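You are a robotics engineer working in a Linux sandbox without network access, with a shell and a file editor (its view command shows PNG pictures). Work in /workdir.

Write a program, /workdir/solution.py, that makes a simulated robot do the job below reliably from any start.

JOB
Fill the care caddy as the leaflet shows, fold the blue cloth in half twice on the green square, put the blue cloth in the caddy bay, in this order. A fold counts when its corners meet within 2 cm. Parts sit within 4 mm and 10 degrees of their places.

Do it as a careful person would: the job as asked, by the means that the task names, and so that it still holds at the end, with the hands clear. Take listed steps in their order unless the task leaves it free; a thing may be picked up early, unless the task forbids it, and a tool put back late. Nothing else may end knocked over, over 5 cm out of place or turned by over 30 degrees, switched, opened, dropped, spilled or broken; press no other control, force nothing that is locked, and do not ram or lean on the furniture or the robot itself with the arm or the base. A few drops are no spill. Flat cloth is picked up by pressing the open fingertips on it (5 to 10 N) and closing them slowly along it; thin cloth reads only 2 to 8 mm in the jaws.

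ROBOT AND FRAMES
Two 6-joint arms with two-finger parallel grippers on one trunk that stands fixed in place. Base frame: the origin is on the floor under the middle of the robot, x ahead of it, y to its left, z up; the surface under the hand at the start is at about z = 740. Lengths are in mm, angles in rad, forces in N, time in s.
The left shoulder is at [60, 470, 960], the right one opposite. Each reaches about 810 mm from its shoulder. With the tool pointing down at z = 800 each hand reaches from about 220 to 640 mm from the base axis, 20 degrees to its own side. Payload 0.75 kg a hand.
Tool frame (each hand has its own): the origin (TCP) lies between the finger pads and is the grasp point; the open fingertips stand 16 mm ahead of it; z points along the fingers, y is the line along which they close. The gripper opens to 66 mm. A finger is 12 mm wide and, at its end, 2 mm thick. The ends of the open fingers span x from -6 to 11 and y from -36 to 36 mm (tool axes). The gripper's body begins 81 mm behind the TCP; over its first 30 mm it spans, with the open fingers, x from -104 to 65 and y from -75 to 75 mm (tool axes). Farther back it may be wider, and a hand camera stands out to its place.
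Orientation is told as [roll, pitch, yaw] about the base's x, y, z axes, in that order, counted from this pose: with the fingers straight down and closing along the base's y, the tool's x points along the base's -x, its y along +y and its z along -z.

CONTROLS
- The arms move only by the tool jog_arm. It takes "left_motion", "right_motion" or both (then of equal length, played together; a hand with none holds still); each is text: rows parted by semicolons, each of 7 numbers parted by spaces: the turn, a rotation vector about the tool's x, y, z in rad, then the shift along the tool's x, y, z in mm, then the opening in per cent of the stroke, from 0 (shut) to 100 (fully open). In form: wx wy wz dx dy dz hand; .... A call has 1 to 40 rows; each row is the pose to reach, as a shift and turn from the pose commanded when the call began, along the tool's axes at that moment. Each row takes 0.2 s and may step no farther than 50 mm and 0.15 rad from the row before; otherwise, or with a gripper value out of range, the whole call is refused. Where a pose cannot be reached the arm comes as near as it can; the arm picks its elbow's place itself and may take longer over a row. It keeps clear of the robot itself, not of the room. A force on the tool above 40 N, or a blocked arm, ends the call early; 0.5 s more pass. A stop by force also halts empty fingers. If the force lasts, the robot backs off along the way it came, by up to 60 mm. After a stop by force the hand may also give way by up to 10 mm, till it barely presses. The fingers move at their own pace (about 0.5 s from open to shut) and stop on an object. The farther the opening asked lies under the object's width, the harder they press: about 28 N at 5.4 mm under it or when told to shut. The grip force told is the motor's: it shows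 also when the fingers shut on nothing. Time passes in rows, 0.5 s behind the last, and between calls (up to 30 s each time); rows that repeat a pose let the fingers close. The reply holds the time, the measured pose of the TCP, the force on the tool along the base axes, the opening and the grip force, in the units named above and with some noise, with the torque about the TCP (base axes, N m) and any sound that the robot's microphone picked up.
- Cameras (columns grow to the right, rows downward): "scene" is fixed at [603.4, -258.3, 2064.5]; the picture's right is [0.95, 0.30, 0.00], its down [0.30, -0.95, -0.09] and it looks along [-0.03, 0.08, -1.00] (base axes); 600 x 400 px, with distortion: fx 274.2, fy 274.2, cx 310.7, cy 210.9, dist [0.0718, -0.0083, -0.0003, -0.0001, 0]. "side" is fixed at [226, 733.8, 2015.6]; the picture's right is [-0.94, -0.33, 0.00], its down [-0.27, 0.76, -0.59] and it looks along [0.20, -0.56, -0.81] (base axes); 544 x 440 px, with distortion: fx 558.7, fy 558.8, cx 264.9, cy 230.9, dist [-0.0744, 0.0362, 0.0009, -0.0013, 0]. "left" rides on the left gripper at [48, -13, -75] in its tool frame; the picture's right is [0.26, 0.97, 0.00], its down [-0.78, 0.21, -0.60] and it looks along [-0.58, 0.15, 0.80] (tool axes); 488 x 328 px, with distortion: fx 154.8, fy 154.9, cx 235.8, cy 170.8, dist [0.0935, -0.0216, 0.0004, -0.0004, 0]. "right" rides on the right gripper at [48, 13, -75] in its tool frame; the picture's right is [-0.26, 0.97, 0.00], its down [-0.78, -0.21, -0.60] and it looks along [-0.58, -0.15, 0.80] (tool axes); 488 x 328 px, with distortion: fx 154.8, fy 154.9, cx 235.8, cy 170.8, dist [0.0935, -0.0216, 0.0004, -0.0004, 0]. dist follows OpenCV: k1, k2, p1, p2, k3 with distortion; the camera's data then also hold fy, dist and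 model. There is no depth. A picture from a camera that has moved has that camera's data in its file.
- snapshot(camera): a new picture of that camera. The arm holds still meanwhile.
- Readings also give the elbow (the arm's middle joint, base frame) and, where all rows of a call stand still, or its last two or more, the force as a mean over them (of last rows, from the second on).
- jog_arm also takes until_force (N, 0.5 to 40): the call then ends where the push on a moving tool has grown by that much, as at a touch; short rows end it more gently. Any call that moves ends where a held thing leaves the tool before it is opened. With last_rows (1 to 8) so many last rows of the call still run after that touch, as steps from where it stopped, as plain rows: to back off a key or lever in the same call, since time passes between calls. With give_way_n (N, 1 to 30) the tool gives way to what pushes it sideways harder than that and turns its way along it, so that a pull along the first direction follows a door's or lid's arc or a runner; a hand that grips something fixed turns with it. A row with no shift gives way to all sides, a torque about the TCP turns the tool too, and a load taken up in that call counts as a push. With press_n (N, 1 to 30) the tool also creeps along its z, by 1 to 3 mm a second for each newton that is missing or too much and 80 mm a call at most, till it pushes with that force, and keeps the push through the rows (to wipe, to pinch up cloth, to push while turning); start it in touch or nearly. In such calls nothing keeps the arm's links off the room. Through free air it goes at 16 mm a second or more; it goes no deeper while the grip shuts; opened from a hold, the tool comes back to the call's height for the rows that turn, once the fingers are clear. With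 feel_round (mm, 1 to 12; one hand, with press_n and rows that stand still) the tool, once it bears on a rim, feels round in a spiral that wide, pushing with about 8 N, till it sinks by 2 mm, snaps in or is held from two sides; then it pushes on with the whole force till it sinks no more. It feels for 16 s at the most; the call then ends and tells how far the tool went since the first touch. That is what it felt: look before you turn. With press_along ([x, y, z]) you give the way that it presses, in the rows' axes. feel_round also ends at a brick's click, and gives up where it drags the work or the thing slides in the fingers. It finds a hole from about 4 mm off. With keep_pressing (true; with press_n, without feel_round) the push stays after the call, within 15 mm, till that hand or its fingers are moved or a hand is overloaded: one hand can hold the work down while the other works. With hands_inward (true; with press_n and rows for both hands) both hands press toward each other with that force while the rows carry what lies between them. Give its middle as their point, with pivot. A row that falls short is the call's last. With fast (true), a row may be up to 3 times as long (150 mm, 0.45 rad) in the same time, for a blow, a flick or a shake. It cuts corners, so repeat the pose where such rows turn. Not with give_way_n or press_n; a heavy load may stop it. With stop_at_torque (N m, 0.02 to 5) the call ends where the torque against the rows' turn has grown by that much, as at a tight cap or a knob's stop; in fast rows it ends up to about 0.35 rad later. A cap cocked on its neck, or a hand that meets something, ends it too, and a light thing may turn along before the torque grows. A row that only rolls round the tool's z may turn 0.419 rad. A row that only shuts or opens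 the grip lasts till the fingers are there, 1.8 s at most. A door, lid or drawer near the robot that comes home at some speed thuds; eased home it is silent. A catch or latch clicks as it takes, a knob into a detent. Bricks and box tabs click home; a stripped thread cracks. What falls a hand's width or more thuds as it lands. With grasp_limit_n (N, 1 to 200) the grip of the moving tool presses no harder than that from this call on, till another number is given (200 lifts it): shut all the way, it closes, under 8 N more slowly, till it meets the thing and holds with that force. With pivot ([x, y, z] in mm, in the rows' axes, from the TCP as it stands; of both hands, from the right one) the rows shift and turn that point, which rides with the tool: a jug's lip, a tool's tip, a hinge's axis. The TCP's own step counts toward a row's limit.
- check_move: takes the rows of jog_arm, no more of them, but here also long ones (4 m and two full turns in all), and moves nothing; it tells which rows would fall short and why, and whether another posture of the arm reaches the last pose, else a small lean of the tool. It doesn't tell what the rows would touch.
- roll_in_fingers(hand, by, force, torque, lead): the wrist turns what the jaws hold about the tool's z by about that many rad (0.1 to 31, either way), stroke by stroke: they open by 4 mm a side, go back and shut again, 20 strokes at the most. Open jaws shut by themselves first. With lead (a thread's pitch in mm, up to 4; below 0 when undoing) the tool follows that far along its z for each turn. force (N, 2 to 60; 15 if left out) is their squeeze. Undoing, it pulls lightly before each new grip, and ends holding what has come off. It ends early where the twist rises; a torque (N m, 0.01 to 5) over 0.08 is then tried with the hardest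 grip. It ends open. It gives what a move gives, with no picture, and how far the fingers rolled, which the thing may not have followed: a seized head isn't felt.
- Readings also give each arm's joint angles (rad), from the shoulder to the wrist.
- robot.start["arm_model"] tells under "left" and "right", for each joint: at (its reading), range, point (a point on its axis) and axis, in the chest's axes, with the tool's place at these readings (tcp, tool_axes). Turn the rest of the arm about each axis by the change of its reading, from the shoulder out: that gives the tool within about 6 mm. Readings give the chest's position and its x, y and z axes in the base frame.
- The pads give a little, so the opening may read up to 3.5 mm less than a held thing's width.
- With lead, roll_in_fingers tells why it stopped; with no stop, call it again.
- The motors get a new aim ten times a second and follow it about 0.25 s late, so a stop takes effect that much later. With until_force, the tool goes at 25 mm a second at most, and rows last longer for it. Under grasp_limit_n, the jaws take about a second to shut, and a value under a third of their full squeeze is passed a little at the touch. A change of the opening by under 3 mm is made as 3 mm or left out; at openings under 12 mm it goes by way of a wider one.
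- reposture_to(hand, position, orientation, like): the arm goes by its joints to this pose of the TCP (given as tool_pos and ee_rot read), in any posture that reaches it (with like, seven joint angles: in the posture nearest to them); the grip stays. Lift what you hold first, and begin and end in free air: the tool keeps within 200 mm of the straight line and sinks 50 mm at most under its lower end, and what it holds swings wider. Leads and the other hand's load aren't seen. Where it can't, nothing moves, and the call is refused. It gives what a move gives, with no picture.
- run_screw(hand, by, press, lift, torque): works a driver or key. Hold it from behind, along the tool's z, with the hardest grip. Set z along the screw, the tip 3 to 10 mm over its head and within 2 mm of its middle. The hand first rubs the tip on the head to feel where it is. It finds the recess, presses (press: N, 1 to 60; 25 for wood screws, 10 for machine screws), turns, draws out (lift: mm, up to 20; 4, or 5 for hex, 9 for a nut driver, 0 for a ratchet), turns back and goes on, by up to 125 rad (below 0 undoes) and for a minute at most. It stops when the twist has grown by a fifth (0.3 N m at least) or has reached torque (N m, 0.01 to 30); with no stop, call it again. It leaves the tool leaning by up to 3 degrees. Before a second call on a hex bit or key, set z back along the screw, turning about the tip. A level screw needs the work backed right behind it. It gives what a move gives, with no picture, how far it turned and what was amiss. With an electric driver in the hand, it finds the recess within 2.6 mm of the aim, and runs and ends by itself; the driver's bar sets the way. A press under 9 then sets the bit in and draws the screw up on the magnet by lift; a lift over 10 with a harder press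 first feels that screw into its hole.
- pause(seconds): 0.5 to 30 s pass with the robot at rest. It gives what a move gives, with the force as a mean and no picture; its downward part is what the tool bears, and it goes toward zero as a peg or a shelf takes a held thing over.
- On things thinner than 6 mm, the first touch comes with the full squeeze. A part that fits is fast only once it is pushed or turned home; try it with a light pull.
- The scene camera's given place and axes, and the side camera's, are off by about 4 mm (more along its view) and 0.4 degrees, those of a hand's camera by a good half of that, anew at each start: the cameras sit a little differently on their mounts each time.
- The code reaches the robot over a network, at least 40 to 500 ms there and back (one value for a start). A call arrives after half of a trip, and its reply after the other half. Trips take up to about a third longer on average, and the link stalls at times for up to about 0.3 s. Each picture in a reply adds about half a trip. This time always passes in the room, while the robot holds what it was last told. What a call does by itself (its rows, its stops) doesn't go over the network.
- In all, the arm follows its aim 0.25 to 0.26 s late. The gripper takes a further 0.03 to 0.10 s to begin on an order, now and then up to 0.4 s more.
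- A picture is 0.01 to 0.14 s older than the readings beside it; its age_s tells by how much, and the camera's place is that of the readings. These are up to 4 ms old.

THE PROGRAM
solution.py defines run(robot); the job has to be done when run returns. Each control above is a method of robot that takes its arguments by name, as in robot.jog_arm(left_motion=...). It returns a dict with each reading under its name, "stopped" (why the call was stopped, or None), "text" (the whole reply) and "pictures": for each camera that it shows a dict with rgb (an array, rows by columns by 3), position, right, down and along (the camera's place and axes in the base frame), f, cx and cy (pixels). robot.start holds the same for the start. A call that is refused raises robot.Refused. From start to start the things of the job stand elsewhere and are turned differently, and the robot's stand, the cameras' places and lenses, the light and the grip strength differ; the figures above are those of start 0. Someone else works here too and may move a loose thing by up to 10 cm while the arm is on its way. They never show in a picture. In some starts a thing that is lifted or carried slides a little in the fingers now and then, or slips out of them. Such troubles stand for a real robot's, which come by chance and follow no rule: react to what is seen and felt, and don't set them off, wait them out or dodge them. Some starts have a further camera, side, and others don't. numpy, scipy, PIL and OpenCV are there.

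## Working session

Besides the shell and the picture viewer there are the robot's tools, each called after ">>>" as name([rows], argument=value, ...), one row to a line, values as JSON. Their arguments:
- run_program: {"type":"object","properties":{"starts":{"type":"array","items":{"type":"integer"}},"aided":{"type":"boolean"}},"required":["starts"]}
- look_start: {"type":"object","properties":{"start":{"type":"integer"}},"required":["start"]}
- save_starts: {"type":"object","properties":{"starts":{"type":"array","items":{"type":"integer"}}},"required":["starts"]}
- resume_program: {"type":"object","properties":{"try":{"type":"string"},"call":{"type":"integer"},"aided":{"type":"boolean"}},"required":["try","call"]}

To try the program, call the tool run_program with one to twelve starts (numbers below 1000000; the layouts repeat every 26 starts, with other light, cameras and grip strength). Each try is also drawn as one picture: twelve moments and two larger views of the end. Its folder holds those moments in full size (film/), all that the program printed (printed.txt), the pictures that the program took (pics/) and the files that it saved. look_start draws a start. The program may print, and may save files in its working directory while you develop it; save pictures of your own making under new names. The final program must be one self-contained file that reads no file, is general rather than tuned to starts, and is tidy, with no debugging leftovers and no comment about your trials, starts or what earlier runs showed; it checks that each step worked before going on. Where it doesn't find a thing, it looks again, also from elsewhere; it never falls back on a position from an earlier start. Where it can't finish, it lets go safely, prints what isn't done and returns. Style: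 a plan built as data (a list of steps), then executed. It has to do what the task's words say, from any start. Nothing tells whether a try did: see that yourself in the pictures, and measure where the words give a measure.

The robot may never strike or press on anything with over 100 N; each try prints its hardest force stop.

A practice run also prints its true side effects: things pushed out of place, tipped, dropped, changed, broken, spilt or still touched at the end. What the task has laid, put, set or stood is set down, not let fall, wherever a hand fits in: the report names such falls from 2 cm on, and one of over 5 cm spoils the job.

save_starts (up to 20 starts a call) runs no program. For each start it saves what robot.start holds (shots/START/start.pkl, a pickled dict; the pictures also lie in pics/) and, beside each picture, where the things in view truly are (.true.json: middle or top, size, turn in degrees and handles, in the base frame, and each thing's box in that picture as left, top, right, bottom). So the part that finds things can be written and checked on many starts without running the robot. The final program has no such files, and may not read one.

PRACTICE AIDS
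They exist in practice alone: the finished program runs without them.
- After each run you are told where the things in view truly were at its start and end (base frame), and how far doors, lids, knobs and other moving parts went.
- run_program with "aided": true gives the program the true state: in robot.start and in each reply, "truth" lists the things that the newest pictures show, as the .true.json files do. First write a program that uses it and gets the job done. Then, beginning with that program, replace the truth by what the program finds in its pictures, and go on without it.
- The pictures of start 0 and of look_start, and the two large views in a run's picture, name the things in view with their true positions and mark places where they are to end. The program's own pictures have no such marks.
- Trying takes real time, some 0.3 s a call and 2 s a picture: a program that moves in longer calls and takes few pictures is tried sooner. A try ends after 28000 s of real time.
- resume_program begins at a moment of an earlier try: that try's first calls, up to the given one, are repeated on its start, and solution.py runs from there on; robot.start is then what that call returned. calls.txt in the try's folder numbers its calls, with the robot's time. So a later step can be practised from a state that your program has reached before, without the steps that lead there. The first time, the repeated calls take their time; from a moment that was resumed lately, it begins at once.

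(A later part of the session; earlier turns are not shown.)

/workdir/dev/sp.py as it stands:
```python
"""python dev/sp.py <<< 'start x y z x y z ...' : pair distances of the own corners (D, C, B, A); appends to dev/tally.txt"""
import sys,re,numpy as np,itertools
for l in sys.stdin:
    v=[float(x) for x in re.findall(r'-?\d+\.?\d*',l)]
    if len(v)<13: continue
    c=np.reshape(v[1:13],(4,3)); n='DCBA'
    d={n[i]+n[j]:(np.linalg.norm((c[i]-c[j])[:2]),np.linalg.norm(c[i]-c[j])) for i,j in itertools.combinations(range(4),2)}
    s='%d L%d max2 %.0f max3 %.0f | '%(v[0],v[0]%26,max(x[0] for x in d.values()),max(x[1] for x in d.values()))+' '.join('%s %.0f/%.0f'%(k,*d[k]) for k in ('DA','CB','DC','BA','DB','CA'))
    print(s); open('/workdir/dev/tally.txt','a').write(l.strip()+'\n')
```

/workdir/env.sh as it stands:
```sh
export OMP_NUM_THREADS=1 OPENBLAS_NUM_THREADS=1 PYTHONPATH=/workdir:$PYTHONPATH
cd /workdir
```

>>> run_program(starts=[2028,2029,2030,2031,2033,2036,2037,2040,2050,2051,2052,2053])

```text
start 2028: the program ran to its end; ended at 811 s after 460 calls; force stops 0; side effects: none; picture: runs/130_start2028/film.png
truly, at the start (base frame, mm): grease tub middle [353.0, 278.0, 764.0], turned -93.0 degrees; oil bottle middle [391.0, -51.0, 786.0], turned -162.0 degrees; red nozzle brush middle [297.0, -61.0, 793.0], turned -71.0 degrees; yellow nozzle brush middle [362.0, -158.0, 795.0], turned -90.0 degrees; purple nozzle brush middle [375.0, 31.0, 793.0], turned -76.0 degrees; grease tub lid middle [324.0, 187.0, 746.0], turned 103.0 degrees; oil bottle cap middle [316.0, -163.0, 749.0], turned -60.0 degrees; blue cloth middle [496.0, -157.0, 741.0], its own corners [[338.0, -28.0, 741.0], [365.0, -307.0, 741.0], [647.0, -282.0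, 741.0], [617.0, -3.0, 743.0]], 100% lying open; green square top [577.0, -515.0, 740.0], turned 90.0 degrees; caddy bay top [512.0, 100.0, 744.0], turned 90.0 degrees; care caddy middle [512.0, 155.0, 750.0], turned -90.0 degrees
truly, at the end (base frame, mm): grease tub middle [560.0, 271.0, 768.0], turned -93.0 degrees; oil bottle middle [469.0, 271.0, 789.0], turned 60.0 degrees; red nozzle brush middle [574.0, 215.0, 797.0], turned -73.0 degrees; yellow nozzle brush middle [515.0, 216.0, 797.0], turned 76.0 degrees; purple nozzle brush middle [455.0, 215.0, 797.0], turned -100.0 degrees; grease tub lid middle [560.0, 271.0, 791.0], turned 112.0 degrees; oil bottle cap middle [469.0, 271.0, 827.0], turned -83.0 degrees; blue cloth middle [491.0, 72.0, 749.0], its own corners [[434.0, 11.0, 760.0], [444.0, 10.0, 745.0], [429.0, 9.0, 745.0], [430.0, 13.0, 761.0]], 27% lying open; green square top [577.0, -515.0, 740.0], turned 90.0 degrees; caddy bay top [513.0, 99.0, 744.0], turned 90.0 degrees; seal tin middle [472.0, 717.0, 750.0], turned -78.0 degrees; care caddy middle [514.0, 154.0, 750.0], turned -90.0 degrees; fuse carton middle [562.0, 713.0, 750.0], turned -96.0 degrees
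All steps are done.

start 2029: the program ran to its end; ended at 765 s after 445 calls; force stops 0; side effects: none; picture: runs/130_start2029/film.png
truly, at the start (base frame, mm): grease tub middle [318.0, 281.0, 764.0], turned 23.0 degrees; oil bottle middle [314.0, 113.0, 785.0], turned -151.0 degrees; red nozzle brush middle [277.0, -146.0, 793.0], turned -61.0 degrees; yellow nozzle brush middle [325.0, -76.0, 793.0], turned -124.0 degrees; purple nozzle brush middle [327.0, 33.0, 793.0], turned -76.0 degrees; grease tub lid middle [275.0, 195.0, 746.0], turned 81.0 degrees; oil bottle cap middle [294.0, -17.0, 749.0], turned 88.0 degrees; blue cloth middle [452.0, -188.0, 741.0], its own corners [[265.0, -106.0, 741.0], [363.0, -365.0, 741.0], [630.0, -271.0, 741.0], [529.0, -8.0, 743.0]], 100% lying open; green square top [527.0, -515.0, 740.0], turned 90.0 degrees; caddy bay top [462.0, 100.0, 744.0], turned 90.0 degrees; care caddy middle [462.0, 155.0, 750.0], turned -90.0 degrees
truly, at the end (base frame, mm): grease tub middle [508.0, 271.0, 768.0], turned 11.0 degrees; oil bottle middle [418.0, 272.0, 789.0], turned -127.0 degrees; red nozzle brush middle [523.0, 216.0, 797.0], turned 94.0 degrees; yellow nozzle brush middle [462.0, 216.0, 797.0], turned -76.0 degrees; purple nozzle brush middle [403.0, 216.0, 797.0], turned -133.0 degrees; grease tub lid middle [508.0, 271.0, 791.0], turned 93.0 degrees; oil bottle cap middle [418.0, 272.0, 827.0], turned -106.0 degrees; blue cloth middle [434.0, 72.0, 750.0], its own corners [[372.0, 8.0, 761.0], [373.0, 10.0, 745.0], [380.0, 10.0, 747.0], [378.0, 13.0, 758.0]], 25% lying open; green square top [527.0, -515.0, 740.0], turned 90.0 degrees; caddy bay top [462.0, 100.0, 744.0], turned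 90.0 degrees; care caddy middle [462.0, 155.0, 750.0], turned -90.0 degrees; fuse carton middle [512.0, 713.0, 750.0], turned -96.0 degrees; filter cartridge middle [602.0, 718.0, 750.0], turned -90.0 degrees
truly, parts that move: white spares box right front ear turns from 90 (shut) to 0 (open) degrees: -0 at the start, -0 to -0 on the way, -0 at the end
All steps are done.

start 2030: the program ran to its end; ended at 1048 s after 523 calls; force stops 0; side effects: none; picture: runs/130_start2030/film.png
truly, at the start (base frame, mm): grease tub middle [373.0, 237.0, 764.0], turned 151.0 degrees; oil bottle middle [304.0, 66.0, 785.0], turned 139.0 degrees; red nozzle brush middle [290.0, -78.0, 793.0], turned -102.0 degrees; yellow nozzle brush middle [313.0, -134.0, 793.0], turned -98.0 degrees; purple nozzle brush middle [417.0, -84.0, 795.0], turned -79.0 degrees; grease tub lid middle [318.0, 147.0, 746.0], turned -174.0 degrees; oil bottle cap middle [352.0, 51.0, 749.0], turned -167.0 degrees; blue cloth middle [545.0, -183.0, 741.0], its own corners [[396.0, -41.0, 741.0], [402.0, -319.0, 741.0], [685.0, -320.0, 741.0], [678.0, -40.0, 743.0]], 100% lying open; green square top [577.0, -565.0, 740.0], turned 90.0 degrees; caddy bay top [512.0, 50.0, 744.0], turned 90.0 degrees; care caddy middle [512.0, 105.0, 750.0], turned -90.0 degrees
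truly, at the end (base frame, mm): grease tub middle [556.0, 221.0, 768.0], turned -135.0 degrees; oil bottle middle [468.0, 220.0, 789.0], turned 140.0 degrees; red nozzle brush middle [573.0, 166.0, 797.0], turned -55.0 degrees; yellow nozzle brush middle [514.0, 165.0, 797.0], turned -14.0 degrees; purple nozzle brush middle [454.0, 164.0, 797.0], turned 7.0 degrees; grease tub lid middle [556.0, 221.0, 791.0], turned -137.0 degrees; oil bottle cap middle [468.0, 220.0, 827.0], turned 69.0 degrees; blue cloth middle [492.0, 22.0, 752.0], its own corners [[456.0, -39.0, 777.0], [427.0, -39.0, 745.0], [483.0, -12.0, 747.0], [439.0, -31.0, 775.0]], 26% lying open; green square top [577.0, -565.0, 740.0], turned 90.0 degrees; caddy bay top [515.0, 48.0, 744.0], turned 91.0 degrees; fuse carton middle [562.0, 663.0, 750.0], turned -96.0 degrees; care caddy middle [514.0, 103.0, 750.0], turned -89.0 degrees; filter cartridge middle [652.0, 668.0, 750.0], turned -90.0 degrees
truly, parts that move: white spares box right front ear turns from 90 (shut) to 0 (open) degrees: -0 at the start, -0 to -0 on the way, -0 at the end
looking again, since the tub is not where it was
going on, although the corners do not meet
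Not done: fold the cloth in half on the green square

start 2031: the program ran to its end; ended at 1029 s after 608 calls; force stops 0; side effects: none; picture: runs/130_start2031/film.png
truly, at the start (base frame, mm): grease tub middle [311.0, 142.0, 764.0], turned -124.0 degrees; oil bottle middle [391.0, -232.0, 785.0], turned 50.0 degrees; red nozzle brush middle [348.0, -130.0, 793.0], turned -111.0 degrees; yellow nozzle brush middle [337.0, -313.0, 793.0], turned -102.0 degrees; purple nozzle brush middle [382.0, -90.0, 793.0], turned -91.0 degrees; grease tub lid middle [307.0, 19.0, 746.0], turned 144.0 degrees; blue cloth middle [551.0, -256.0, 745.0], its own corners [[380.0, -168.0, 741.0], [443.0, -418.0, 741.0], [719.0, -353.0, 741.0], [635.0, -87.0, 744.0]], 99% lying open; green square top [577.0, -665.0, 740.0], turned 90.0 degrees; caddy bay top [512.0, -50.0, 744.0], turned 90.0 degrees; care caddy middle [512.0, 5.0, 750.0], turned -90.0 degrees
truly, at the end (base frame, mm): grease tub middle [557.0, 123.0, 768.0], turned -111.0 degrees; oil bottle middle [467.0, 124.0, 789.0], turned 117.0 degrees; red nozzle brush middle [348.0, -130.0, 793.0], turned -111.0 degrees; yellow nozzle brush middle [303.0, 98.0, 793.0], turned -66.0 degrees; purple nozzle brush middle [382.0, -90.0, 793.0], turned -91.0 degrees; grease tub lid middle [557.0, 123.0, 791.0], turned 168.0 degrees; oil bottle cap middle [436.0, 121.0, 769.0], turned -97.0 degrees; blue cloth middle [475.0, -530.0, 741.0], its own corners [[334.0, -383.0, 741.0], [326.0, -660.0, 741.0], [608.0, -673.0, 741.0], [614.0, -394.0, 743.0]], 100% lying open; green square top [577.0, -665.0, 740.0], turned 90.0 degrees; caddy bay top [512.0, -50.0, 744.0], turned 90.0 degrees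; seal tin middle [472.0, 568.0, 750.0], turned -78.0 degrees; fuse carton middle [562.0, 563.0, 750.0], turned -96.0 degrees; filter cartridge middle [652.0, 568.0, 750.0], turned -90.0 degrees
truly, parts that move: white spares box right front ear turns from 90 (shut) to 0 (open) degrees: -0 at the start, -0 to -0 on the way, -0 at the end; white spares box right side turns from 90 (shut) to 0 (open) degrees: -0 at the start, -0 to -0 on the way, -0 at the end; white spares box inner wall turns from 90 (shut) to 0 (open) degrees: -0 at the start, -0 to -0 on the way, -0 at the end; white spares box wall top turns from 90 (shut) to 0 (open) degrees: -0 at the start, -0 to -0 on the way, -0 at the end; white spares box front wall turns from 90 (shut) to 0 (open) degrees: -0 at the start, -0 to -0 on the way, -0 at the end
looking again, since the cap does not show in its place
looking again, since the cap is not to be seen
looking again, since the cap is not to be seen
looking again, since the cap is not to be seen
looking again, since the cap is not to be seen
looking again, since the cap is not to be seen
stopping, since the cap could not be brought to its place
Not done: press the cap on the bottle; put the red brush in the red ring; put the yellow brush in the yellow ring; put the purple brush in the purple ring; fold the cloth in half on the green square; fold the cloth in half again; put the cloth in the bay; square up the cloth in the bay

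start 2033: the program ran to its end; ended at 886 s after 496 calls; force stops 0; side effects: none; picture: runs/130_start2033/film.png
truly, at the start (base frame, mm): grease tub middle [310.0, 216.0, 764.0], turned 100.0 degrees; oil bottle middle [394.0, -87.0, 785.0], turned 147.0 degrees; red nozzle brush middle [308.0, -87.0, 793.0], turned -75.0 degrees; yellow nozzle brush middle [391.0, -194.0, 793.0], turned -64.0 degrees; purple nozzle brush middle [361.0, 33.0, 793.0], turned -57.0 degrees; grease tub lid middle [294.0, 75.0, 746.0], turned 90.0 degrees; oil bottle cap middle [338.0, -228.0, 749.0], turned 133.0 degrees; blue cloth middle [576.0, -182.0, 741.0], its own corners [[425.0, -46.0, 751.0], [438.0, -324.0, 741.0], [720.0, -314.0, 741.0], [704.0, -33.0, 743.0]], 100% lying open; green square top [577.0, -565.0, 740.0], turned 90.0 degrees; caddy bay top [512.0, 50.0, 744.0], turned 90.0 degrees; care caddy middle [512.0, 105.0, 750.0], turned -90.0 degrees
truly, at the end (base frame, mm): grease tub middle [558.0, 222.0, 768.0], turned 111.0 degrees; oil bottle middle [468.0, 222.0, 789.0], turned -177.0 degrees; red nozzle brush middle [573.0, 166.0, 797.0], turned -51.0 degrees; yellow nozzle brush middle [512.0, 166.0, 797.0], turned -16.0 degrees; purple nozzle brush middle [453.0, 166.0, 797.0], turned -93.0 degrees; grease tub lid middle [558.0, 222.0, 791.0], turned 139.0 degrees; oil bottle cap middle [468.0, 222.0, 827.0], turned 95.0 degrees; blue cloth middle [488.0, 24.0, 749.0], its own corners [[422.0, -27.0, 761.0], [428.0, -40.0, 745.0], [435.0, -40.0, 747.0], [443.0, -39.0, 762.0]], 26% lying open; green square top [577.0, -565.0, 740.0], turned 90.0 degrees; caddy bay top [512.0, 50.0, 744.0], turned 90.0 degrees; seal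 tin middle [472.0, 667.0, 750.0], turned -78.0 degrees; fuse carton middle [562.0, 663.0, 750.0], turned -96.0 degrees; white spares box right front ear middle [480.0, 770.0, 741.0], turned to -0.0 degrees (shut 90.0, open 0.0); filter cartridge middle [652.0, 668.0, 750.0], turned -90.0 degrees; care caddy middle [512.0, 105.0, 750.0], turned -90.0 degrees
truly, parts that move: white spares box right front ear turns from 90 (shut) to 0 (open) degrees: -0 at the start, -0 to -0 on the way, -0 at the end
looking again, since the cap is not where it was
All steps are done.

start 2036: the program ran to its end; ended at 692 s after 414 calls; force stops 0; side effects: none; picture: runs/130_start2036/film.png
truly, at the start (base frame, mm): grease tub middle [379.0, 282.0, 764.0], turned 115.0 degrees; oil bottle middle [372.0, -158.0, 785.0], turned 141.0 degrees; red nozzle brush middle [346.0, 0.0, 793.0], turned -84.0 degrees; yellow nozzle brush middle [412.0, -78.0, 793.0], turned -108.0 degrees; purple nozzle brush middle [459.0, -55.0, 793.0], turned -61.0 degrees; grease tub lid middle [375.0, 120.0, 746.0], turned 73.0 degrees; oil bottle cap middle [383.0, 200.0, 749.0], turned 123.0 degrees; blue cloth middle [621.0, -150.0, 741.0], its own corners [[481.0, 1.0, 741.0], [470.0, -280.0, 741.0], [753.0, -296.0, 741.0], [764.0, -15.0, 743.0]], 100% lying open; green square top [627.0, -515.0, 740.0], turned 90.0 degrees; caddy bay top [562.0, 100.0, 744.0], turned 90.0 degrees; care caddy middle [562.0, 155.0, 750.0], turned -90.0 degrees
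truly, at the end (base frame, mm): grease tub middle [613.0, 270.0, 768.0], turned 126.0 degrees; oil bottle middle [524.0, 270.0, 789.0], turned 92.0 degrees; red nozzle brush middle [628.0, 213.0, 797.0], turned -85.0 degrees; yellow nozzle brush middle [569.0, 214.0, 797.0], turned -61.0 degrees; purple nozzle brush middle [509.0, 214.0, 797.0], turned 14.0 degrees; grease tub lid middle [613.0, 270.0, 791.0], turned 110.0 degrees; oil bottle cap middle [524.0, 270.0, 827.0], turned -145.0 degrees; blue cloth middle [543.0, 71.0, 751.0], its own corners [[493.0, 2.0, 765.0], [480.0, 21.0, 745.0], [499.0, 7.0, 745.0], [482.0, 8.0, 755.0]], 26% lying open; green square top [627.0, -515.0, 740.0], turned 90.0 degrees; caddy bay top [567.0, 97.0, 744.0], turned 90.0 degrees; seal tin middle [522.0, 717.0, 750.0], turned -78.0 degrees; care caddy middle [568.0, 152.0, 750.0], turned -90.0 degrees; fuse carton middle [612.0, 713.0, 750.0], turned -96.0 degrees
All steps are done.

start 2037: the program ran to its end; ended at 865 s after 500 calls; force stops 0; side effects: none; picture: runs/130_start2037/film.png
truly, at the start (base frame, mm): grease tub middle [312.0, 259.0, 764.0], turned -50.0 degrees; oil bottle middle [269.0, 112.0, 785.0], turned -45.0 degrees; red nozzle brush middle [304.0, -50.0, 793.0], turned -119.0 degrees; yellow nozzle brush middle [265.0, -113.0, 793.0], turned -56.0 degrees; purple nozzle brush middle [351.0, -39.0, 793.0], turned -117.0 degrees; grease tub lid middle [274.0, 176.0, 746.0], turned 5.0 degrees; blue cloth middle [510.0, -174.0, 742.0], its own corners [[320.0, -106.0, 741.0], [429.0, -355.0, 741.0], [691.0, -248.0, 741.0], [579.0, 10.0, 743.0]], 100% lying open; green square top [527.0, -515.0, 740.0], turned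 90.0 degrees; caddy bay top [462.0, 100.0, 744.0], turned 90.0 degrees; care caddy middle [462.0, 155.0, 750.0], turned -90.0 degrees; caddy leaflet middle [743.0, 90.0, 873.0], turned -88.0 degrees
truly, at the end (base frame, mm): grease tub middle [507.0, 273.0, 768.0], turned -51.0 degrees; oil bottle middle [418.0, 273.0, 789.0], turned -21.0 degrees; red nozzle brush middle [522.0, 216.0, 797.0], turned -179.0 degrees; yellow nozzle brush middle [463.0, 216.0, 797.0], turned 64.0 degrees; purple nozzle brush middle [403.0, 216.0, 797.0], turned -70.0 degrees; grease tub lid middle [507.0, 273.0, 791.0], turned 112.0 degrees; oil bottle cap middle [418.0, 273.0, 827.0], turned 31.0 degrees; blue cloth middle [436.0, 71.0, 751.0], its own corners [[375.0, 11.0, 765.0], [380.0, 10.0, 745.0], [381.0, 11.0, 747.0], [383.0, 10.0, 762.0]], 25% lying open; green square top [527.0, -515.0, 740.0], turned 90.0 degrees; caddy bay top [462.0, 100.0, 744.0], turned 90.0 degrees; fuse carton middle [512.0, 713.0, 750.0], turned -96.0 degrees; care caddy middle [462.0, 155.0, 750.0], turned -90.0 degrees; filter cartridge middle [602.0, 718.0, 750.0], turned -90.0 degrees; white spares box right front ear middle [430.0, 820.0, 741.0], turned to -0.0 degrees (shut 90.0, open 0.0)
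truly, parts that move: white spares box right front ear turns from 90 (shut) to 0 (open) degrees: -0 at the start, -0 to -0 on the way, -0 at the end
the cap lies the other way round
All steps are done.

start 2040: the program ran to its end; ended at 898 s after 495 calls; force stops 0; side effects: none; picture: runs/130_start2040/film.png
truly, at the start (base frame, mm): grease tub middle [298.0, 169.0, 764.0], turned -73.0 degrees; oil bottle middle [391.0, -270.0, 785.0], turned 157.0 degrees; red nozzle brush middle [343.0, -78.0, 793.0], turned -88.0 degrees; yellow nozzle brush middle [323.0, -185.0, 793.0], turned -106.0 degrees; purple nozzle brush middle [387.0, -172.0, 793.0], turned -119.0 degrees; grease tub lid middle [355.0, -19.0, 746.0], turned -107.0 degrees; oil bottle cap middle [380.0, 77.0, 749.0], turned 75.0 degrees; blue cloth middle [563.0, -228.0, 742.0], its own corners [[435.0, -85.0, 779.0], [402.0, -344.0, 741.0], [682.0, -383.0, 741.0], [714.0, -105.0, 750.0]], 100% lying open; green square top [577.0, -615.0, 740.0], turned 90.0 degrees; caddy bay top [512.0, 0.0, 744.0], turned 90.0 degrees; care caddy middle [512.0, 55.0, 750.0], turned -90.0 degrees
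truly, at the end (base frame, mm): grease tub middle [560.0, 170.0, 768.0], turned -72.0 degrees; oil bottle middle [469.0, 171.0, 789.0], turned -158.0 degrees; red nozzle brush middle [574.0, 114.0, 797.0], turned -88.0 degrees; yellow nozzle brush middle [515.0, 115.0, 797.0], turned -23.0 degrees; purple nozzle brush middle [453.0, 115.0, 797.0], turned -160.0 degrees; grease tub lid middle [560.0, 170.0, 791.0], turned -70.0 degrees; oil bottle cap middle [469.0, 171.0, 827.0], turned 94.0 degrees; blue cloth middle [485.0, -30.0, 751.0], its own corners [[425.0, -90.0, 769.0], [425.0, -90.0, 745.0], [428.0, -91.0, 746.0], [428.0, -84.0, 760.0]], 25% lying open; green square top [577.0, -615.0, 740.0], turned 90.0 degrees; caddy bay top [513.0, -1.0, 744.0], turned 90.0 degrees; seal tin middle [472.0, 617.0, 750.0], turned -78.0 degrees; fuse carton middle [562.0, 613.0, 750.0], turned -96.0 degrees; white spares box right front ear middle [480.0, 720.0, 741.0], turned to -0.0 degrees (shut 90.0, open 0.0); filter cartridge middle [652.0, 618.0, 750.0], turned -90.0 degrees; white spares box right side middle [572.0, 720.0, 741.0], turned to -0.0 degrees (shut 90.0, open 0.0); white spares box inner wall middle [423.0, 828.0, 741.0], turned to -0.0 degrees (shut 90.0, open 0.0)
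truly, parts that move: white spares box right front ear turns from 90 (shut) to 0 (open) degrees: -0 at the start, -0 to -0 on the way, -0 at the end; white spares box right side turns from 90 (shut) to 0 (open) degrees: -0 at the start, -0 to -0 on the way, -0 at the end; white spares box inner wall turns from 90 (shut) to 0 (open) degrees: -0 at the start, -0 to -0 on the way, -0 at the end
looking again, since the tub is not where it was
All steps are done.

start 2050: the program ran to its end; ended at 1020 s after 504 calls; force stops 0; side effects: none; picture: runs/130_start2050/film.png
truly, at the start (base frame, mm): grease tub middle [336.0, 130.0, 764.0], turned -117.0 degrees; oil bottle middle [392.0, -167.0, 785.0], turned 82.0 degrees; red nozzle brush middle [312.0, -181.0, 793.0], turned -58.0 degrees; yellow nozzle brush middle [423.0, -288.0, 793.0], turned -127.0 degrees; purple nozzle brush middle [391.0, -46.0, 793.0], turned -90.0 degrees; grease tub lid middle [315.0, 24.0, 746.0], turned 40.0 degrees; oil bottle cap middle [420.0, -123.0, 749.0], turned 135.0 degrees; blue cloth middle [571.0, -254.0, 741.0], its own corners [[433.0, -103.0, 741.0], [418.0, -373.0, 741.0], [699.0, -402.0, 741.0], [714.0, -122.0, 750.0]], 100% lying open; green square top [577.0, -615.0, 740.0], turned 90.0 degrees; caddy bay top [512.0, 0.0, 744.0], turned 90.0 degrees; care caddy middle [512.0, 55.0, 750.0], turned -90.0 degrees; caddy leaflet middle [801.0, -85.0, 873.0], turned -73.0 degrees
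truly, at the end (base frame, mm): grease tub middle [558.0, 171.0, 768.0], turned -109.0 degrees; oil bottle middle [470.0, 172.0, 789.0], turned 112.0 degrees; red nozzle brush middle [575.0, 116.0, 797.0], turned 38.0 degrees; yellow nozzle brush middle [515.0, 115.0, 797.0], turned -67.0 degrees; purple nozzle brush middle [455.0, 116.0, 797.0], turned -55.0 degrees; grease tub lid middle [558.0, 171.0, 791.0], turned 87.0 degrees; oil bottle cap middle [470.0, 172.0, 827.0], turned 95.0 degrees; blue cloth middle [481.0, -30.0, 752.0], its own corners [[434.0, -93.0, 774.0], [423.0, -78.0, 745.0], [425.0, -91.0, 745.0], [439.0, -74.0, 775.0]], 24% lying open; green square top [577.0, -615.0, 740.0], turned 90.0 degrees; caddy bay top [514.0, -1.0, 744.0], turned 90.0 degrees
truly, parts that move: white spares box right front ear turns from 90 (shut) to 0 (open) degrees: -0 at the start, -0 to -0 on the way, -0 at the end; white spares box right side turns from 90 (shut) to 0 (open) degrees: -0 at the start, -0 to -0 on the way, -0 at the end; white spares box inner wall turns from 90 (shut) to 0 (open) degrees: -0 at the start, -0 to -0 on the way, -0 at the end
All steps are done.

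start 2051: the program ran to its end; ended at 937 s after 498 calls; force stops 0; side effects: none; picture: runs/130_start2051/film.png
truly, at the start (base frame, mm): grease tub middle [335.0, 225.0, 764.0], turned -89.0 degrees; oil bottle middle [392.0, -108.0, 786.0], turned -41.0 degrees; red nozzle brush middle [380.0, -3.0, 793.0], turned -87.0 degrees; yellow nozzle brush middle [305.0, -132.0, 793.0], turned -64.0 degrees; purple nozzle brush middle [327.0, -44.0, 793.0], turned -88.0 degrees; grease tub lid middle [314.0, 82.0, 746.0], turned -156.0 degrees; oil bottle cap middle [380.0, 76.0, 749.0], turned 49.0 degrees; blue cloth middle [489.0, -204.0, 741.0], its own corners [[353.0, -54.0, 741.0], [337.0, -330.0, 741.0], [617.0, -351.0, 741.0], [632.0, -72.0, 743.0]], 100% lying open; green square top [577.0, -565.0, 740.0], turned 90.0 degrees; caddy bay top [512.0, 50.0, 744.0], turned 90.0 degrees; care caddy middle [512.0, 105.0, 750.0], turned -90.0 degrees
truly, at the end (base frame, mm): grease tub middle [559.0, 221.0, 768.0], turned -78.0 degrees; oil bottle middle [469.0, 221.0, 789.0], turned 55.0 degrees; red nozzle brush middle [575.0, 165.0, 797.0], turned -75.0 degrees; yellow nozzle brush middle [513.0, 165.0, 797.0], turned 20.0 degrees; purple nozzle brush middle [455.0, 165.0, 797.0], turned -113.0 degrees; grease tub lid middle [559.0, 221.0, 791.0], turned -168.0 degrees; oil bottle cap middle [469.0, 221.0, 827.0], turned 97.0 degrees; blue cloth middle [488.0, 22.0, 749.0], its own corners [[422.0, -34.0, 766.0], [429.0, -41.0, 745.0], [431.0, -41.0, 747.0], [434.0, -38.0, 763.0]], 27% lying open; green square top [577.0, -565.0, 740.0], turned 90.0 degrees; caddy bay top [513.0, 49.0, 744.0], turned 90.0 degrees; seal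 tin middle [472.0, 667.0, 750.0], turned -78.0 degrees; fuse carton middle [562.0, 663.0, 750.0], turned -96.0 degrees; white spares box right front ear middle [480.0, 770.0, 741.0], turned to -0.0 degrees (shut 90.0, open 0.0); filter cartridge middle [652.0, 668.0, 750.0], turned -90.0 degrees; care caddy middle [513.0, 104.0, 750.0], turned -90.0 degrees
truly, parts that move: white spares box right front ear turns from 90 (shut) to 0 (open) degrees: -0 at the start, -0 to -0 on the way, -0 at the end
looking again, since the bottle is not where it was
looking again, since the bottle is not where it was
All steps are done.

start 2052: the program ran to its end; ended at 924 s after 505 calls; force stops 0; side effects: none; picture: runs/130_start2052/film.png
truly, at the start (base frame, mm): grease tub middle [373.0, 199.0, 764.0], turned 75.0 degrees; oil bottle middle [365.0, 24.0, 785.0], turned -178.0 degrees; red nozzle brush middle [331.0, -69.0, 793.0], turned -57.0 degrees; yellow nozzle brush middle [345.0, -159.0, 793.0], turned -97.0 degrees; purple nozzle brush middle [284.0, -88.0, 793.0], turned -58.0 degrees; grease tub lid middle [318.0, 100.0, 746.0], turned 104.0 degrees; oil bottle cap middle [329.0, -208.0, 749.0], turned 140.0 degrees; blue cloth middle [506.0, -219.0, 741.0], its own corners [[357.0, -76.0, 741.0], [363.0, -357.0, 741.0], [646.0, -356.0, 741.0], [641.0, -76.0, 743.0]], 100% lying open; green square top [577.0, -565.0, 740.0], turned 90.0 degrees; caddy bay top [512.0, 50.0, 744.0], turned 90.0 degrees; care caddy middle [512.0, 105.0, 750.0], turned -90.0 degrees; caddy leaflet middle [747.0, 32.0, 873.0], turned -91.0 degrees
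truly, at the end (base frame, mm): grease tub middle [559.0, 222.0, 768.0], turned 51.0 degrees; oil bottle middle [468.0, 223.0, 789.0], turned -169.0 degrees; red nozzle brush middle [572.0, 166.0, 797.0], turned 2.0 degrees; yellow nozzle brush middle [513.0, 166.0, 797.0], turned -85.0 degrees; purple nozzle brush middle [452.0, 166.0, 797.0], turned 26.0 degrees; grease tub lid middle [559.0, 222.0, 791.0], turned 107.0 degrees; oil bottle cap middle [468.0, 223.0, 827.0], turned -121.0 degrees; blue cloth middle [490.0, 23.0, 750.0], its own corners [[430.0, -37.0, 765.0], [436.0, -30.0, 745.0], [431.0, -36.0, 746.0], [422.0, -38.0, 757.0]], 26% lying open; green square top [577.0, -565.0, 740.0], turned 90.0 degrees; caddy bay top [512.0, 50.0, 744.0], turned 90.0 degrees; filter cartridge middle [652.0, 668.0, 750.0], turned -90.0 degrees; care caddy middle [512.0, 105.0, 750.0], turned -90.0 degrees
truly, parts that move: white spares box right front ear turns from 90 (shut) to 0 (open) degrees: -0 at the start, -0 to -0 on the way, -0 at the end
All steps are done.

start 2053: the program ran to its end; ended at 1024 s after 570 calls; force stops 0; side effects: none; picture: runs/130_start2053/film.png
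truly, at the start (base frame, mm): grease tub middle [328.0, 246.0, 764.0], turned -91.0 degrees; oil bottle middle [310.0, -186.0, 785.0], turned 60.0 degrees; red nozzle brush middle [297.0, -56.0, 793.0], turned -69.0 degrees; yellow nozzle brush middle [370.0, -108.0, 793.0], turned -96.0 degrees; purple nozzle brush middle [376.0, -59.0, 793.0], turned -78.0 degrees; grease tub lid middle [364.0, 62.0, 746.0], turned -152.0 degrees; blue cloth middle [492.0, -232.0, 741.0], its own corners [[414.0, -48.0, 744.0], [310.0, -310.0, 741.0], [574.0, -410.0, 741.0], [668.0, -145.0, 743.0]], 100% lying open; green square top [577.0, -565.0, 740.0], turned 90.0 degrees; caddy bay top [512.0, 50.0, 744.0], turned 90.0 degrees; care caddy middle [512.0, 105.0, 750.0], turned -90.0 degrees
truly, at the end (base frame, mm): grease tub middle [559.0, 222.0, 768.0], turned -91.0 degrees; oil bottle middle [470.0, 221.0, 789.0], turned 96.0 degrees; red nozzle brush middle [575.0, 166.0, 797.0], turned -33.0 degrees; yellow nozzle brush middle [515.0, 166.0, 797.0], turned -96.0 degrees; purple nozzle brush middle [455.0, 165.0, 797.0], turned -30.0 degrees; grease tub lid middle [559.0, 222.0, 791.0], turned 172.0 degrees; oil bottle cap middle [470.0, 221.0, 827.0], turned -151.0 degrees; blue cloth middle [488.0, 22.0, 751.0], its own corners [[440.0, -41.0, 750.0], [430.0, -34.0, 746.0], [427.0, -41.0, 745.0], [424.0, -26.0, 761.0]], 26% lying open; green square top [577.0, -565.0, 740.0], turned 90.0 degrees; caddy bay top [514.0, 49.0, 744.0], turned 90.0 degrees; seal tin middle [472.0, 668.0, 750.0], turned -78.0 degrees; fuse carton middle [562.0, 663.0, 750.0], turned -96.0 degrees; white spares box right front ear middle [479.0, 771.0, 741.0], turned to -0.0 degrees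 (shut 90.0, open 0.0); filter cartridge middle [652.0, 668.0, 750.0], turned -90.0 degrees; care caddy middle [514.0, 104.0, 750.0], turned -90.0 degrees
truly, parts that move: white spares box right front ear turns from 90 (shut) to 0 (open) degrees: -0 at the start, -0 to -0 on the way, -0 at the end
looking again, since the fingers did not close on the yellow
looking again, since the yellow is not where it was
All steps are done.
```

```bash
cd /workdir && . ./env.sh; python dev/sp.py <<'EOF'
2028 434 11 760 444 10 745 429 9 745 430 13 761
2029 372 8 761 373 10 745 380 10 747 378 13 758
2030 456 -39 777 427 -39 745 483 -12 747 439 -31 775
2033 422 -27 761 428 -40 745 435 -40 747 443 -39 762
2036 493 2 765 480 21 745 499 7 745 482 8 755
2037 375 11 765 380 10 745 381 11 747 383 10 762
2040 425 -90 769 425 -90 745 428 -91 746 428 -84 760
2050 434 -93 774 423 -78 745 425 -91 745 439 -74 775
2051 422 -34 766 429 -41 745 431 -41 747 434 -38 763
2052 430 -37 765 436 -30 745 431 -36 746 422 -38 757
2053 440 -41 750 430 -34 746 427 -41 745 424 -26 761
EOF
ls runs/130_start2031/pics | wc -l; cat src/65_filling.py
```

```text
2028 L0 max2 15 max3 21 | DA 4/5 CB 15/15 DC 10/18 BA 4/17 DB 5/16 CA 14/21
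2029 L1 max2 8 max3 16 | DA 8/8 CB 7/7 DC 2/16 BA 4/12 DB 8/16 CA 6/14
2030 L2 max2 62 max3 62 | DA 19/19 CB 62/62 DC 29/43 BA 48/56 DB 38/49 CA 14/33
2033 L5 max2 24 max3 24 | DA 24/24 CB 7/7 DC 14/21 BA 8/17 DB 18/23 CA 15/23
2036 L8 max2 24 max3 30 | DA 13/16 CB 24/24 DC 23/30 BA 17/20 DB 8/21 CA 13/17
2037 L9 max2 8 max3 21 | DA 8/9 CB 1/2 DC 5/21 BA 2/15 DB 6/19 CA 3/17
2040 L12 max2 7 max3 24 | DA 7/11 CB 3/3 DC 0/24 BA 7/16 DB 3/23 CA 7/16
2050 L22 max2 22 max3 37 | DA 20/20 CB 13/13 DC 19/34 BA 22/37 DB 9/30 CA 16/34
2051 L23 max2 13 max3 23 | DA 13/13 CB 2/3 DC 10/23 BA 4/17 DB 11/22 CA 6/19
2052 L24 max2 16 max3 22 | DA 8/11 CB 8/8 DC 9/22 BA 9/14 DB 1/19 CA 16/20
2053 L25 max2 22 max3 25 | DA 22/25 CB 8/8 DC 12/13 BA 15/22 DB 13/14 CA 10/18
332
# ---------------------------------------------------------------- moving parts

CARRY_SPEED = 110


def travel(arm, tool, blocks, load=np.zeros((0, 3)), speed=200):
    """Go to a pose: straight up, across at the least height that is clear of the blocks, and straight down."""
    points, start = np.vstack([hand_points(max(arm.opening, arm.width)), load]), arm.tool
    for height in np.arange(max(min(start[2, 3], TRAVEL), tool[2, 3]), TRAVEL + 160, 12):
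        way = arm.arc(at_height(start, max(height, start[2, 3])), at_height(tool, height))
        swept = np.array([apply(arm.true_pose(way(s)), points) for s in np.linspace(0, 1, 25)])
        if swept[..., 2].min() > TABLE + 25 and clearance(swept, blocks) > 24:
            break
    else:
        height = max(start[2, 3], tool[2, 3], TRAVEL + 40)
    arrived = height < start[2, 3] + 2 or arm.lift(height, 0.6 * speed)
    arrived = arrived and arm.swing(at_height(tool, height), speed)
    if not (arrived and (height < tool[2, 3] + 2 or arm.lift(tool[2, 3], 0.6 * speed))):
        raise Trouble(f"the {arm.name} arm was stopped: {arm.reply['stopped'] or 'out of reach'}")


def refit(part, frame, picture, spread, axes=np.eye(3)):
    """The part's pose near this one in a close picture, and how well the picture agrees with it."""
    best, best_score = frame, 0.0
    for reaches in ((8, 5, 3, 2, 1.5), (22, 15, 10, 7, 5, 3, 2, 1.5)):
        seen, _ = fit(part.edges, frame, [picture], spread, reaches, axes)
        score = agreement(part, seen, [picture])
        if best_score < 0.4 and score > best_score + 0.1:
            best, best_score = seen, score
    print("   refit %s %.2f" % (part.name, best_score))  #dev
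    return best, best_score


def pick(bench, move):
    """Take the part as planned, after a look from above and one between the fingers.

    Returns its pose in the tool, or None if it turns out to lie the other way round.
    """
    arm, part, tool = move.arm, move.part, move.pick
    bench.use(arm)
    top = part.pose[2, 3] + (part.height if part.upright else part.radius)
    rise_by = max(top + 30 - apply(tool, FINGERTIP * UP)[2], 60)
    eye = (apply(tool, arm.mount[:3, 3]) - part.middle()) * [1, 1, 0]
    back = unit(eye) * max(-0.5 * rise_by * unit(eye) @ tool[:3, 2], 55 - norm(eye), 0) * (top > TABLE + 60)
    arm.opening = move.opening
    travel(arm, shifted(tool, rise_by * UP + back), bench.blocks())
    for spread in (7.0, 2.5):
        picture = arm.look()
        seen, score = refit(part, part.pose, picture, resting_spread(part.pose, spread))
        if score < 0.4 or norm(part.middle(seen) - part.middle()) > 2 * spread:
            raise Trouble(f"the {part.name} is not where it was")
        if not part.upright:
            turned, turned_score = refit(part, end_for_end(part, seen), picture, resting_spread(seen, 3))
            if right_way_round(part, seen, [picture]) + 4 * (score - turned_score) < -0.4:
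                part.pose = turned
                return None
        tool, part.pose = carried(tool, part.pose, seen, part.grip * UP), seen
        if spread > 5:
            if norm(back) > 8:
                arm.swing(shifted(tool, rise_by * UP), 100)
            arm.line(shifted(tool, 10 * UP), 80)
    arm.settle(tool, FINGERTIP * UP, (2.0, 2.0), tries=3)
    arm.lower(shifted(tool, UP), FINGERTIP * UP, (1.0, 2.0), step=5)
    held = inverse(arm.tool) @ part.pose
    print("   before closing", (arm.tool - tool)[:3, 3])  #dev
    arm.set_opening(0)
    print("   width", arm.width)  #dev
    if not holding(arm, part):
        arm.set_opening(move.opening)
        raise Trouble(f"the fingers did not close on the {part.name}")
    axis = held[:3, 2] * [1, 0, 1]
    return carried(held, held, pose(part.middle(held) * [1, 0, 1] - part.grip * unit(axis),
                                    np.c_[np.zeros((3, 2)), unit(axis)]))


def holding(arm, part):
    return arm.opening == 0 and 2 * part.radius - 6 < arm.width < 2 * part.radius + 3


def in_hand(part, held, picture):
    """The held part's pose in the tool as the picture shows it, even if it has slid or turned between the fingers."""
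    axes, expected = picture.tool[:3, :3], picture.tool @ held
    seen, score = refit(part, expected, picture, (1.5, 0.3, 0.7, 0.5, 3, 0.5), axes)
    for slide in (0, 5, 10) if score < 0.55 else ():
        other, better = refit(part, shifted(expected, -slide * UP), picture, (4, 0.3, 5, 0.5, 12, 0.5), axes)
        if better > score + 0.12:
            seen, score = other, better - 0.11
    print("   in hand", (inverse(picture.tool) @ seen - held)[:3, 3], np.degrees(turn_vector(inverse(picture.tool) @ seen @ inverse(held))))  #dev
    return inverse(picture.tool) @ seen if score > 0.3 else held


def load_points(part, held):
    return apply(held, np.vstack([part.radius * circle(8) + height * UP for height in np.linspace(0, part.height, 5)]))


def carry(bench, arm, part, held, tool):
    """Take the held part through the air to this pose of the tool."""
    travel(arm, tool, bench.blocks(part), load_points(part, held), CARRY_SPEED)
    arm.settle(tool, held[:3, 3], (2.5, 2.0), tries=2)
    if not holding(arm, part):
        raise Trouble(f"the {part.name} slipped out of the fingers")


def let_go(arm, part):
    arm.snapped = False
    arm.line(arm.tool, 50)
    arm.set_opening(2 * (part.radius + RELEASE_GAP), 2)
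    arm.lift(arm.tool[2, 3] + 35, 70)


def set_down(bench, arm, part, held, tool, goal):
    """Set the held part down on the table, holding it much as at that pose of the tool."""
    carry(bench, arm, part, held, shifted(carried(tool, tool @ held, goal), 16 * UP))
    held = in_hand(part, held, arm.look())
    arm.lower(shifted(carried(tool, tool @ held, goal), -12 * UP), held[:3, 3], (3.0, 2.0))
    if (arm.tool @ held - goal)[2, 3] > 15:
        raise Trouble(f"the {part.name} does not come down on the table")
    let_go(arm, part)
    part.pose, score = refit(part, goal, arm.look(), resting_spread(goal, 5))
    if score < 0.4:
        raise Trouble(f"the {part.name} is not where it was set down")


def shows_in_place(part, pictures):
    return any(refit(part, part.pose, picture, (2, 2, 2, 2, 2, 0))[1] > 0.1 for picture in pictures)


def insert(bench, move, held):
    """Lower the held part into its pocket, or press it on until it snaps; try anew where it meets the rim."""
    arm, part, pushed = move.arm, move.part, move.part.name in SEATS
    depth = bench.parts[SEATS[part.name][0]].height - SEATS[part.name][1] if pushed else DECK - FLOOR
    carry(bench, arm, part, held, shifted(carried(move.place, move.place @ held, move.goal), (depth + 14) * UP))
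    for attempt in range(7):
        picture = arm.look()
        held = in_hand(part, held, picture)
        goal = bench.sight_caddy(picture) @ inverse(bench.caddy) @ bench.goal(part)
        tool, foot, allowed = carried(move.place, move.place @ held, goal), held[:3, 3], (0.6, 2.0)

        def short():
            return (arm.tool @ held - goal)[2, 3]

        arm.lower(shifted(tool, (depth + 5) * UP), foot, allowed)
        arm.settle(tool, foot, allowed, tries=4)
        arm.lower(shifted(tool, -12 * UP), foot, allowed)
        print("   lowered", (arm.tool @ held - goal)[:3, 3], arm.force)  #dev
        if attempt >= 4 and short() > 0.65 * depth:
            arm.set_opening(0, 2, press_n=5, feel_round=4, press_along=list(-arm.tool[2, :3].round(4)))
            print("FELT", (arm.tool @ held - goal)[:3, 3], arm.force)  #dev
        if pushed and (short() < 0.65 * depth or attempt >= 2):
            arm.lower(shifted(tool, -12 * UP), foot, allowed, push=17 + 2 * attempt)
            print("   pushed", (arm.tool @ held - goal)[:3, 3], arm.force)  #dev
        if not holding(arm, part):
            raise Trouble(f"the {part.name} slipped out of the fingers")
        if arm.snapped or (short() < depth / 2 and (not pushed or attempt >= 3)):
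            break
        print("RETRY", part.name, (arm.tool @ held - goal)[:3, 3])  #dev
        arm.lift(tool[2, 3] + depth + 16, 60)
    else:
        raise Trouble(f"the {part.name} does not go into its place")
    let_go(arm, part)
    part.pose = bench.goal(part)
    part.home = shows_in_place(part, [arm.look()]) or shows_in_place(part, bench.view(arm, part.middle()))
    if not part.home:
        raise Trouble(f"the {part.name} does not show in its place")


def put_back(bench, arm, part, held, tool):
    """Lower a part that is still in hand onto the spot where it was picked up; it may hang lower than it did."""
    slid = 0 if holding(arm, part) else part.height - part.grip
    with contextlib.suppress(Trouble):
        if norm((arm.tool - tool)[:2, 3]) > 10:
            load = load_points(part, inverse(tool) @ shifted(tool @ held, -slid * UP))
            travel(arm, shifted(tool, (slid + 16) * UP), bench.blocks(part), load, CARRY_SPEED)
        arm.snapped = False
        arm.lower(shifted(tool, -5 * UP), held[:3, 3], (3.0, 2.0))
    let_go(arm, part)


def make_move(bench, move):
    """Carry out a move; if it fails with the part still in hand, put that back where it was."""
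    arm, part = move.arm, move.part
    part.mishaps.append((arm, move.tilt))
    held = pick(bench, move)
    tool = arm.tool
    try:
        if held is None:
            print(f"the {part.name} lies the other way round")
        elif norm(move.goal - bench.goal(part)) < 1:
            insert(bench, move, held)
        else:
            set_down(bench, arm, part, held, move.place, move.goal)
    except Trouble:
        if arm.opening == 0 and arm.width > 2:
            put_back(bench, arm, part, held, tool)
        raise
    part.mishaps.pop()
```

View /workdir/runs/130_start2031/film.png

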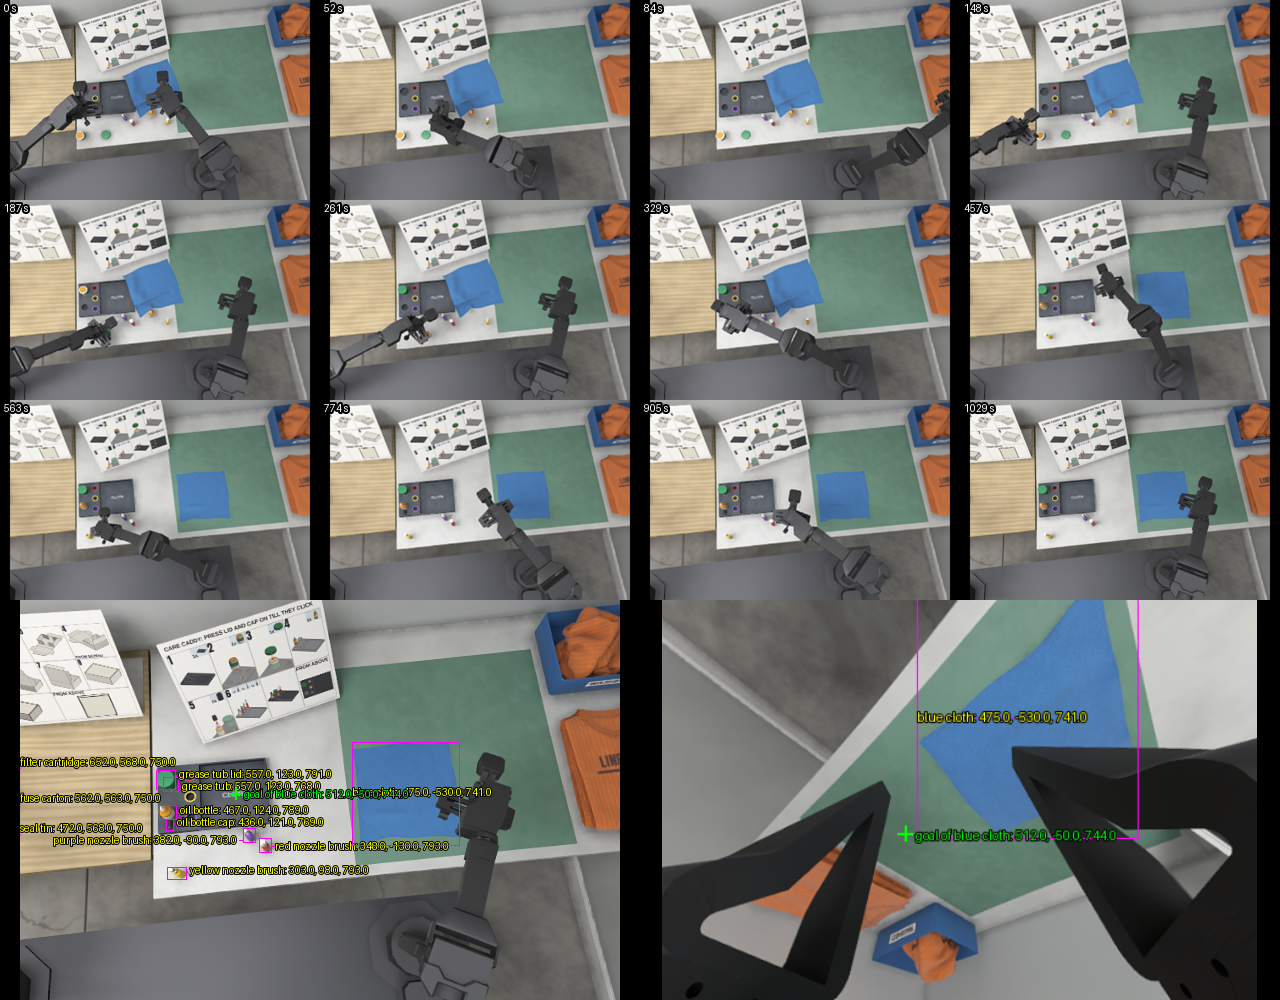

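```bash
cd /workdir && . ./env.sh; grep -n -i "snapshot\|click\|thud" runs/130_start2031/calls.txt | awk 'NR>60 && NR<140' | cut -c1-150 | tr '\n' ';' | cut -c1-3500; echo; ls runs/130_start2031/pics | grep png | tr '\n' ' ' | cut -c1-3000; cat dev/seq.py
```

```text
226:226 400.4 s snapshot;235:235 425.1 s snapshot;237:237 426.9 s snapshot;239:239 429.7 s snapshot;241:241 432.5 s snapshot;243:243 434.5 s snapshot;246:246 441.7 s snapshot;248:248 443.9 s snapshot;252:252 457.2 s snapshot;254:254 459.5 s snapshot;262:262 477.6 s snapshot;269:269 485.0 s snapshot;272:272 493.8 s snapshot;274:274 496.0 s snapshot;281:281 504.8 s snapshot;291:291 514.9 s snapshot;294:294 518.7 s snapshot;296:296 520.7 s snapshot;306:306 531.0 s snapshot;316:316 540.7 s snapshot;319:319 544.4 s snapshot;321:321 546.6 s snapshot;330:330 556.4 s snapshot;340:340 565.8 s snapshot;343:343 569.5 s snapshot;345:345 571.7 s snapshot;354:354 580.9 s snapshot;364:364 591.6 s snapshot;369:369 604.3 s snapshot;371:371 606.5 s snapshot;377:377 617.6 s snapshot;385:385 624.3 s snapshot;394:394 631.7 s snapshot;412:412 646.5 s snapshot;428:428 659.8 s snapshot;454:454 697.2 s snapshot;457:457 703.1 s snapshot;460:460 709.1 s snapshot;462:462 711.9 s snapshot;464:464 713.9 s snapshot;467:467 721.1 s snapshot;469:469 723.3 s snapshot;471:471 725.5 s snapshot;474:474 732.9 s snapshot;476:476 741.4 s snapshot;478:478 743.4 s snapshot;480:480 745.5 s snapshot;482:482 747.7 s snapshot;484:484 749.9 s snapshot;487:487 758.0 s snapshot;490:490 773.8 s snapshot;492:492 776.6 s snapshot;494:494 778.6 s snapshot;497:497 785.8 s snapshot;499:499 787.9 s snapshot;501:501 790.1 s snapshot;504:504 797.5 s snapshot;506:506 806.2 s snapshot;508:508 808.2 s snapshot;510:510 810.4 s snapshot;512:512 812.6 s snapshot;514:514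 815.0 s snapshot;517:517 823.0 s snapshot;520:520 838.1 s snapshot;522:522 840.9 s snapshot;524:524 842.9 s snapshot;527:527 850.0 s snapshot;529:529 852.2 s snapshot;531:531 854.5 s snapshot;534:534 862.0 s snapshot;536:536 870.5 s snapshot;538:538 872.5 s snapshot;540:540 874.7 s snapshot;542:542 876.9 s snapshot;544:544 879.0 s snapshot;547:547 887.0 s snapshot;550:550 902.6 s snapshot;552:552 905.4 s snapshot;554:554 907.4 s snapshot;

000_left.png 000_right.png 000_scene.png 000_side.png 004_left.png 007_left.png 009_left.png 012_left.png 015_left.png 017_left.png 020_left.png 025_right.png 028_right.png 030_right.png 033_right.png 036_right.png 039_right.png 041_right.png 045_right.png 048_right.png 051_right.png 055_right.png 057_right.png 059_right.png 063_left.png 065_left.png 069_left.png 071_left.png 079_left.png 093_left.png 098_left.png 100_left.png 109_left.png 129_left.png 135_right.png 138_right.png 148_right.png 157_right.png 163_left.png 165_left.png 175_left.png 187_left.png 192_right.png 194_right.png 196_right.png 199_left.png 202_left.png 205_right.png 207_right.png 209_right.png 211_right.png 214_right.png 217_left.png 221_right.png 223_right.png 225_right.png 227_right.png 230_right.png 233_right.png 243_right.png 250_right.png 253_right.png 255_right.png 257_right.png 259_right.png 269_right.png 271_right.png 273_right.png 276_right.png 278_right.png 281_left.png 283_left.png 288_right.png 290_right.png 298_right.png 306_right.png 309_right.png 311_right.png 318_right.png 329_right.png 332_right.png 334_right.png 344_right.png 355_right.png 358_right.png 360_right.png 369_right.png 380_right.png 383_right.png 385_right.png 394_right.png 404_right.png 410_left.png 412_left.png 418_left.png 426_left.png 436_left.png 454_left.png 471_left.png 498_left.png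 501_left.png 504_right.png 506_right.png 508_right.png 511_left.png 513_left.png 515_left.png 519_right.png 521_right.png 523_right.png 525_right.png 527_right.png 529_right.png 532_left.png 536_right.png 538_right.png 540_right.png 543_left.png 545_left.png 547_left.png 550_right.png 552_right.png 554_right.png 556_right.png 558_right.png 561_right.png 564_left.png 567_right.png 569_right.png 571_right.png 574_left.png 576_left.png 578_left.png 582_right.png 584_right.png 586_right.png 588_right.png 590_right.png 592_right.png 595_left.png 598_right.png 601_right.png 603_right.png 606_left.png 608_left.png 610_left.png 613_right.png 615_right.png 617_right.png 619_right.png 621_right.png 623_right.png 626_left.png 630_right.png 632_right.png 634_right.png 637_left.png 639_left.png 641_left.png 644_right.png 646_right.png 648_right.png 650_right.png 652_right.png 654_right.png 658_left.png 
import sys,glob,cv2,numpy as np
from dev.view import grid,label
d=glob.glob('/workdir/runs/%s*'%sys.argv[1])[0]; a,b=int(sys.argv[2]),int(sys.argv[3])
fs=[f for f in sorted(glob.glob(d+'/pics/*.png')) if a<=int(f.split('/')[-1][:3])<=b]
ims=[]
for f in fs:
    im=cv2.imread(f).astype(np.float32); im=(im/np.percentile(im,97)).clip(0,1)**.8*255; ims.append(label(im.astype(np.uint8),f.split('/')[-1][:-4]))
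grid(ims,int(sys.argv[4]) if len(sys.argv)>4 else 4,out=sys.argv[5] if len(sys.argv)>5 else '/workdir/v/a.png',sc=float(sys.argv[6]) if len(sys.argv)>6 else .8)
```

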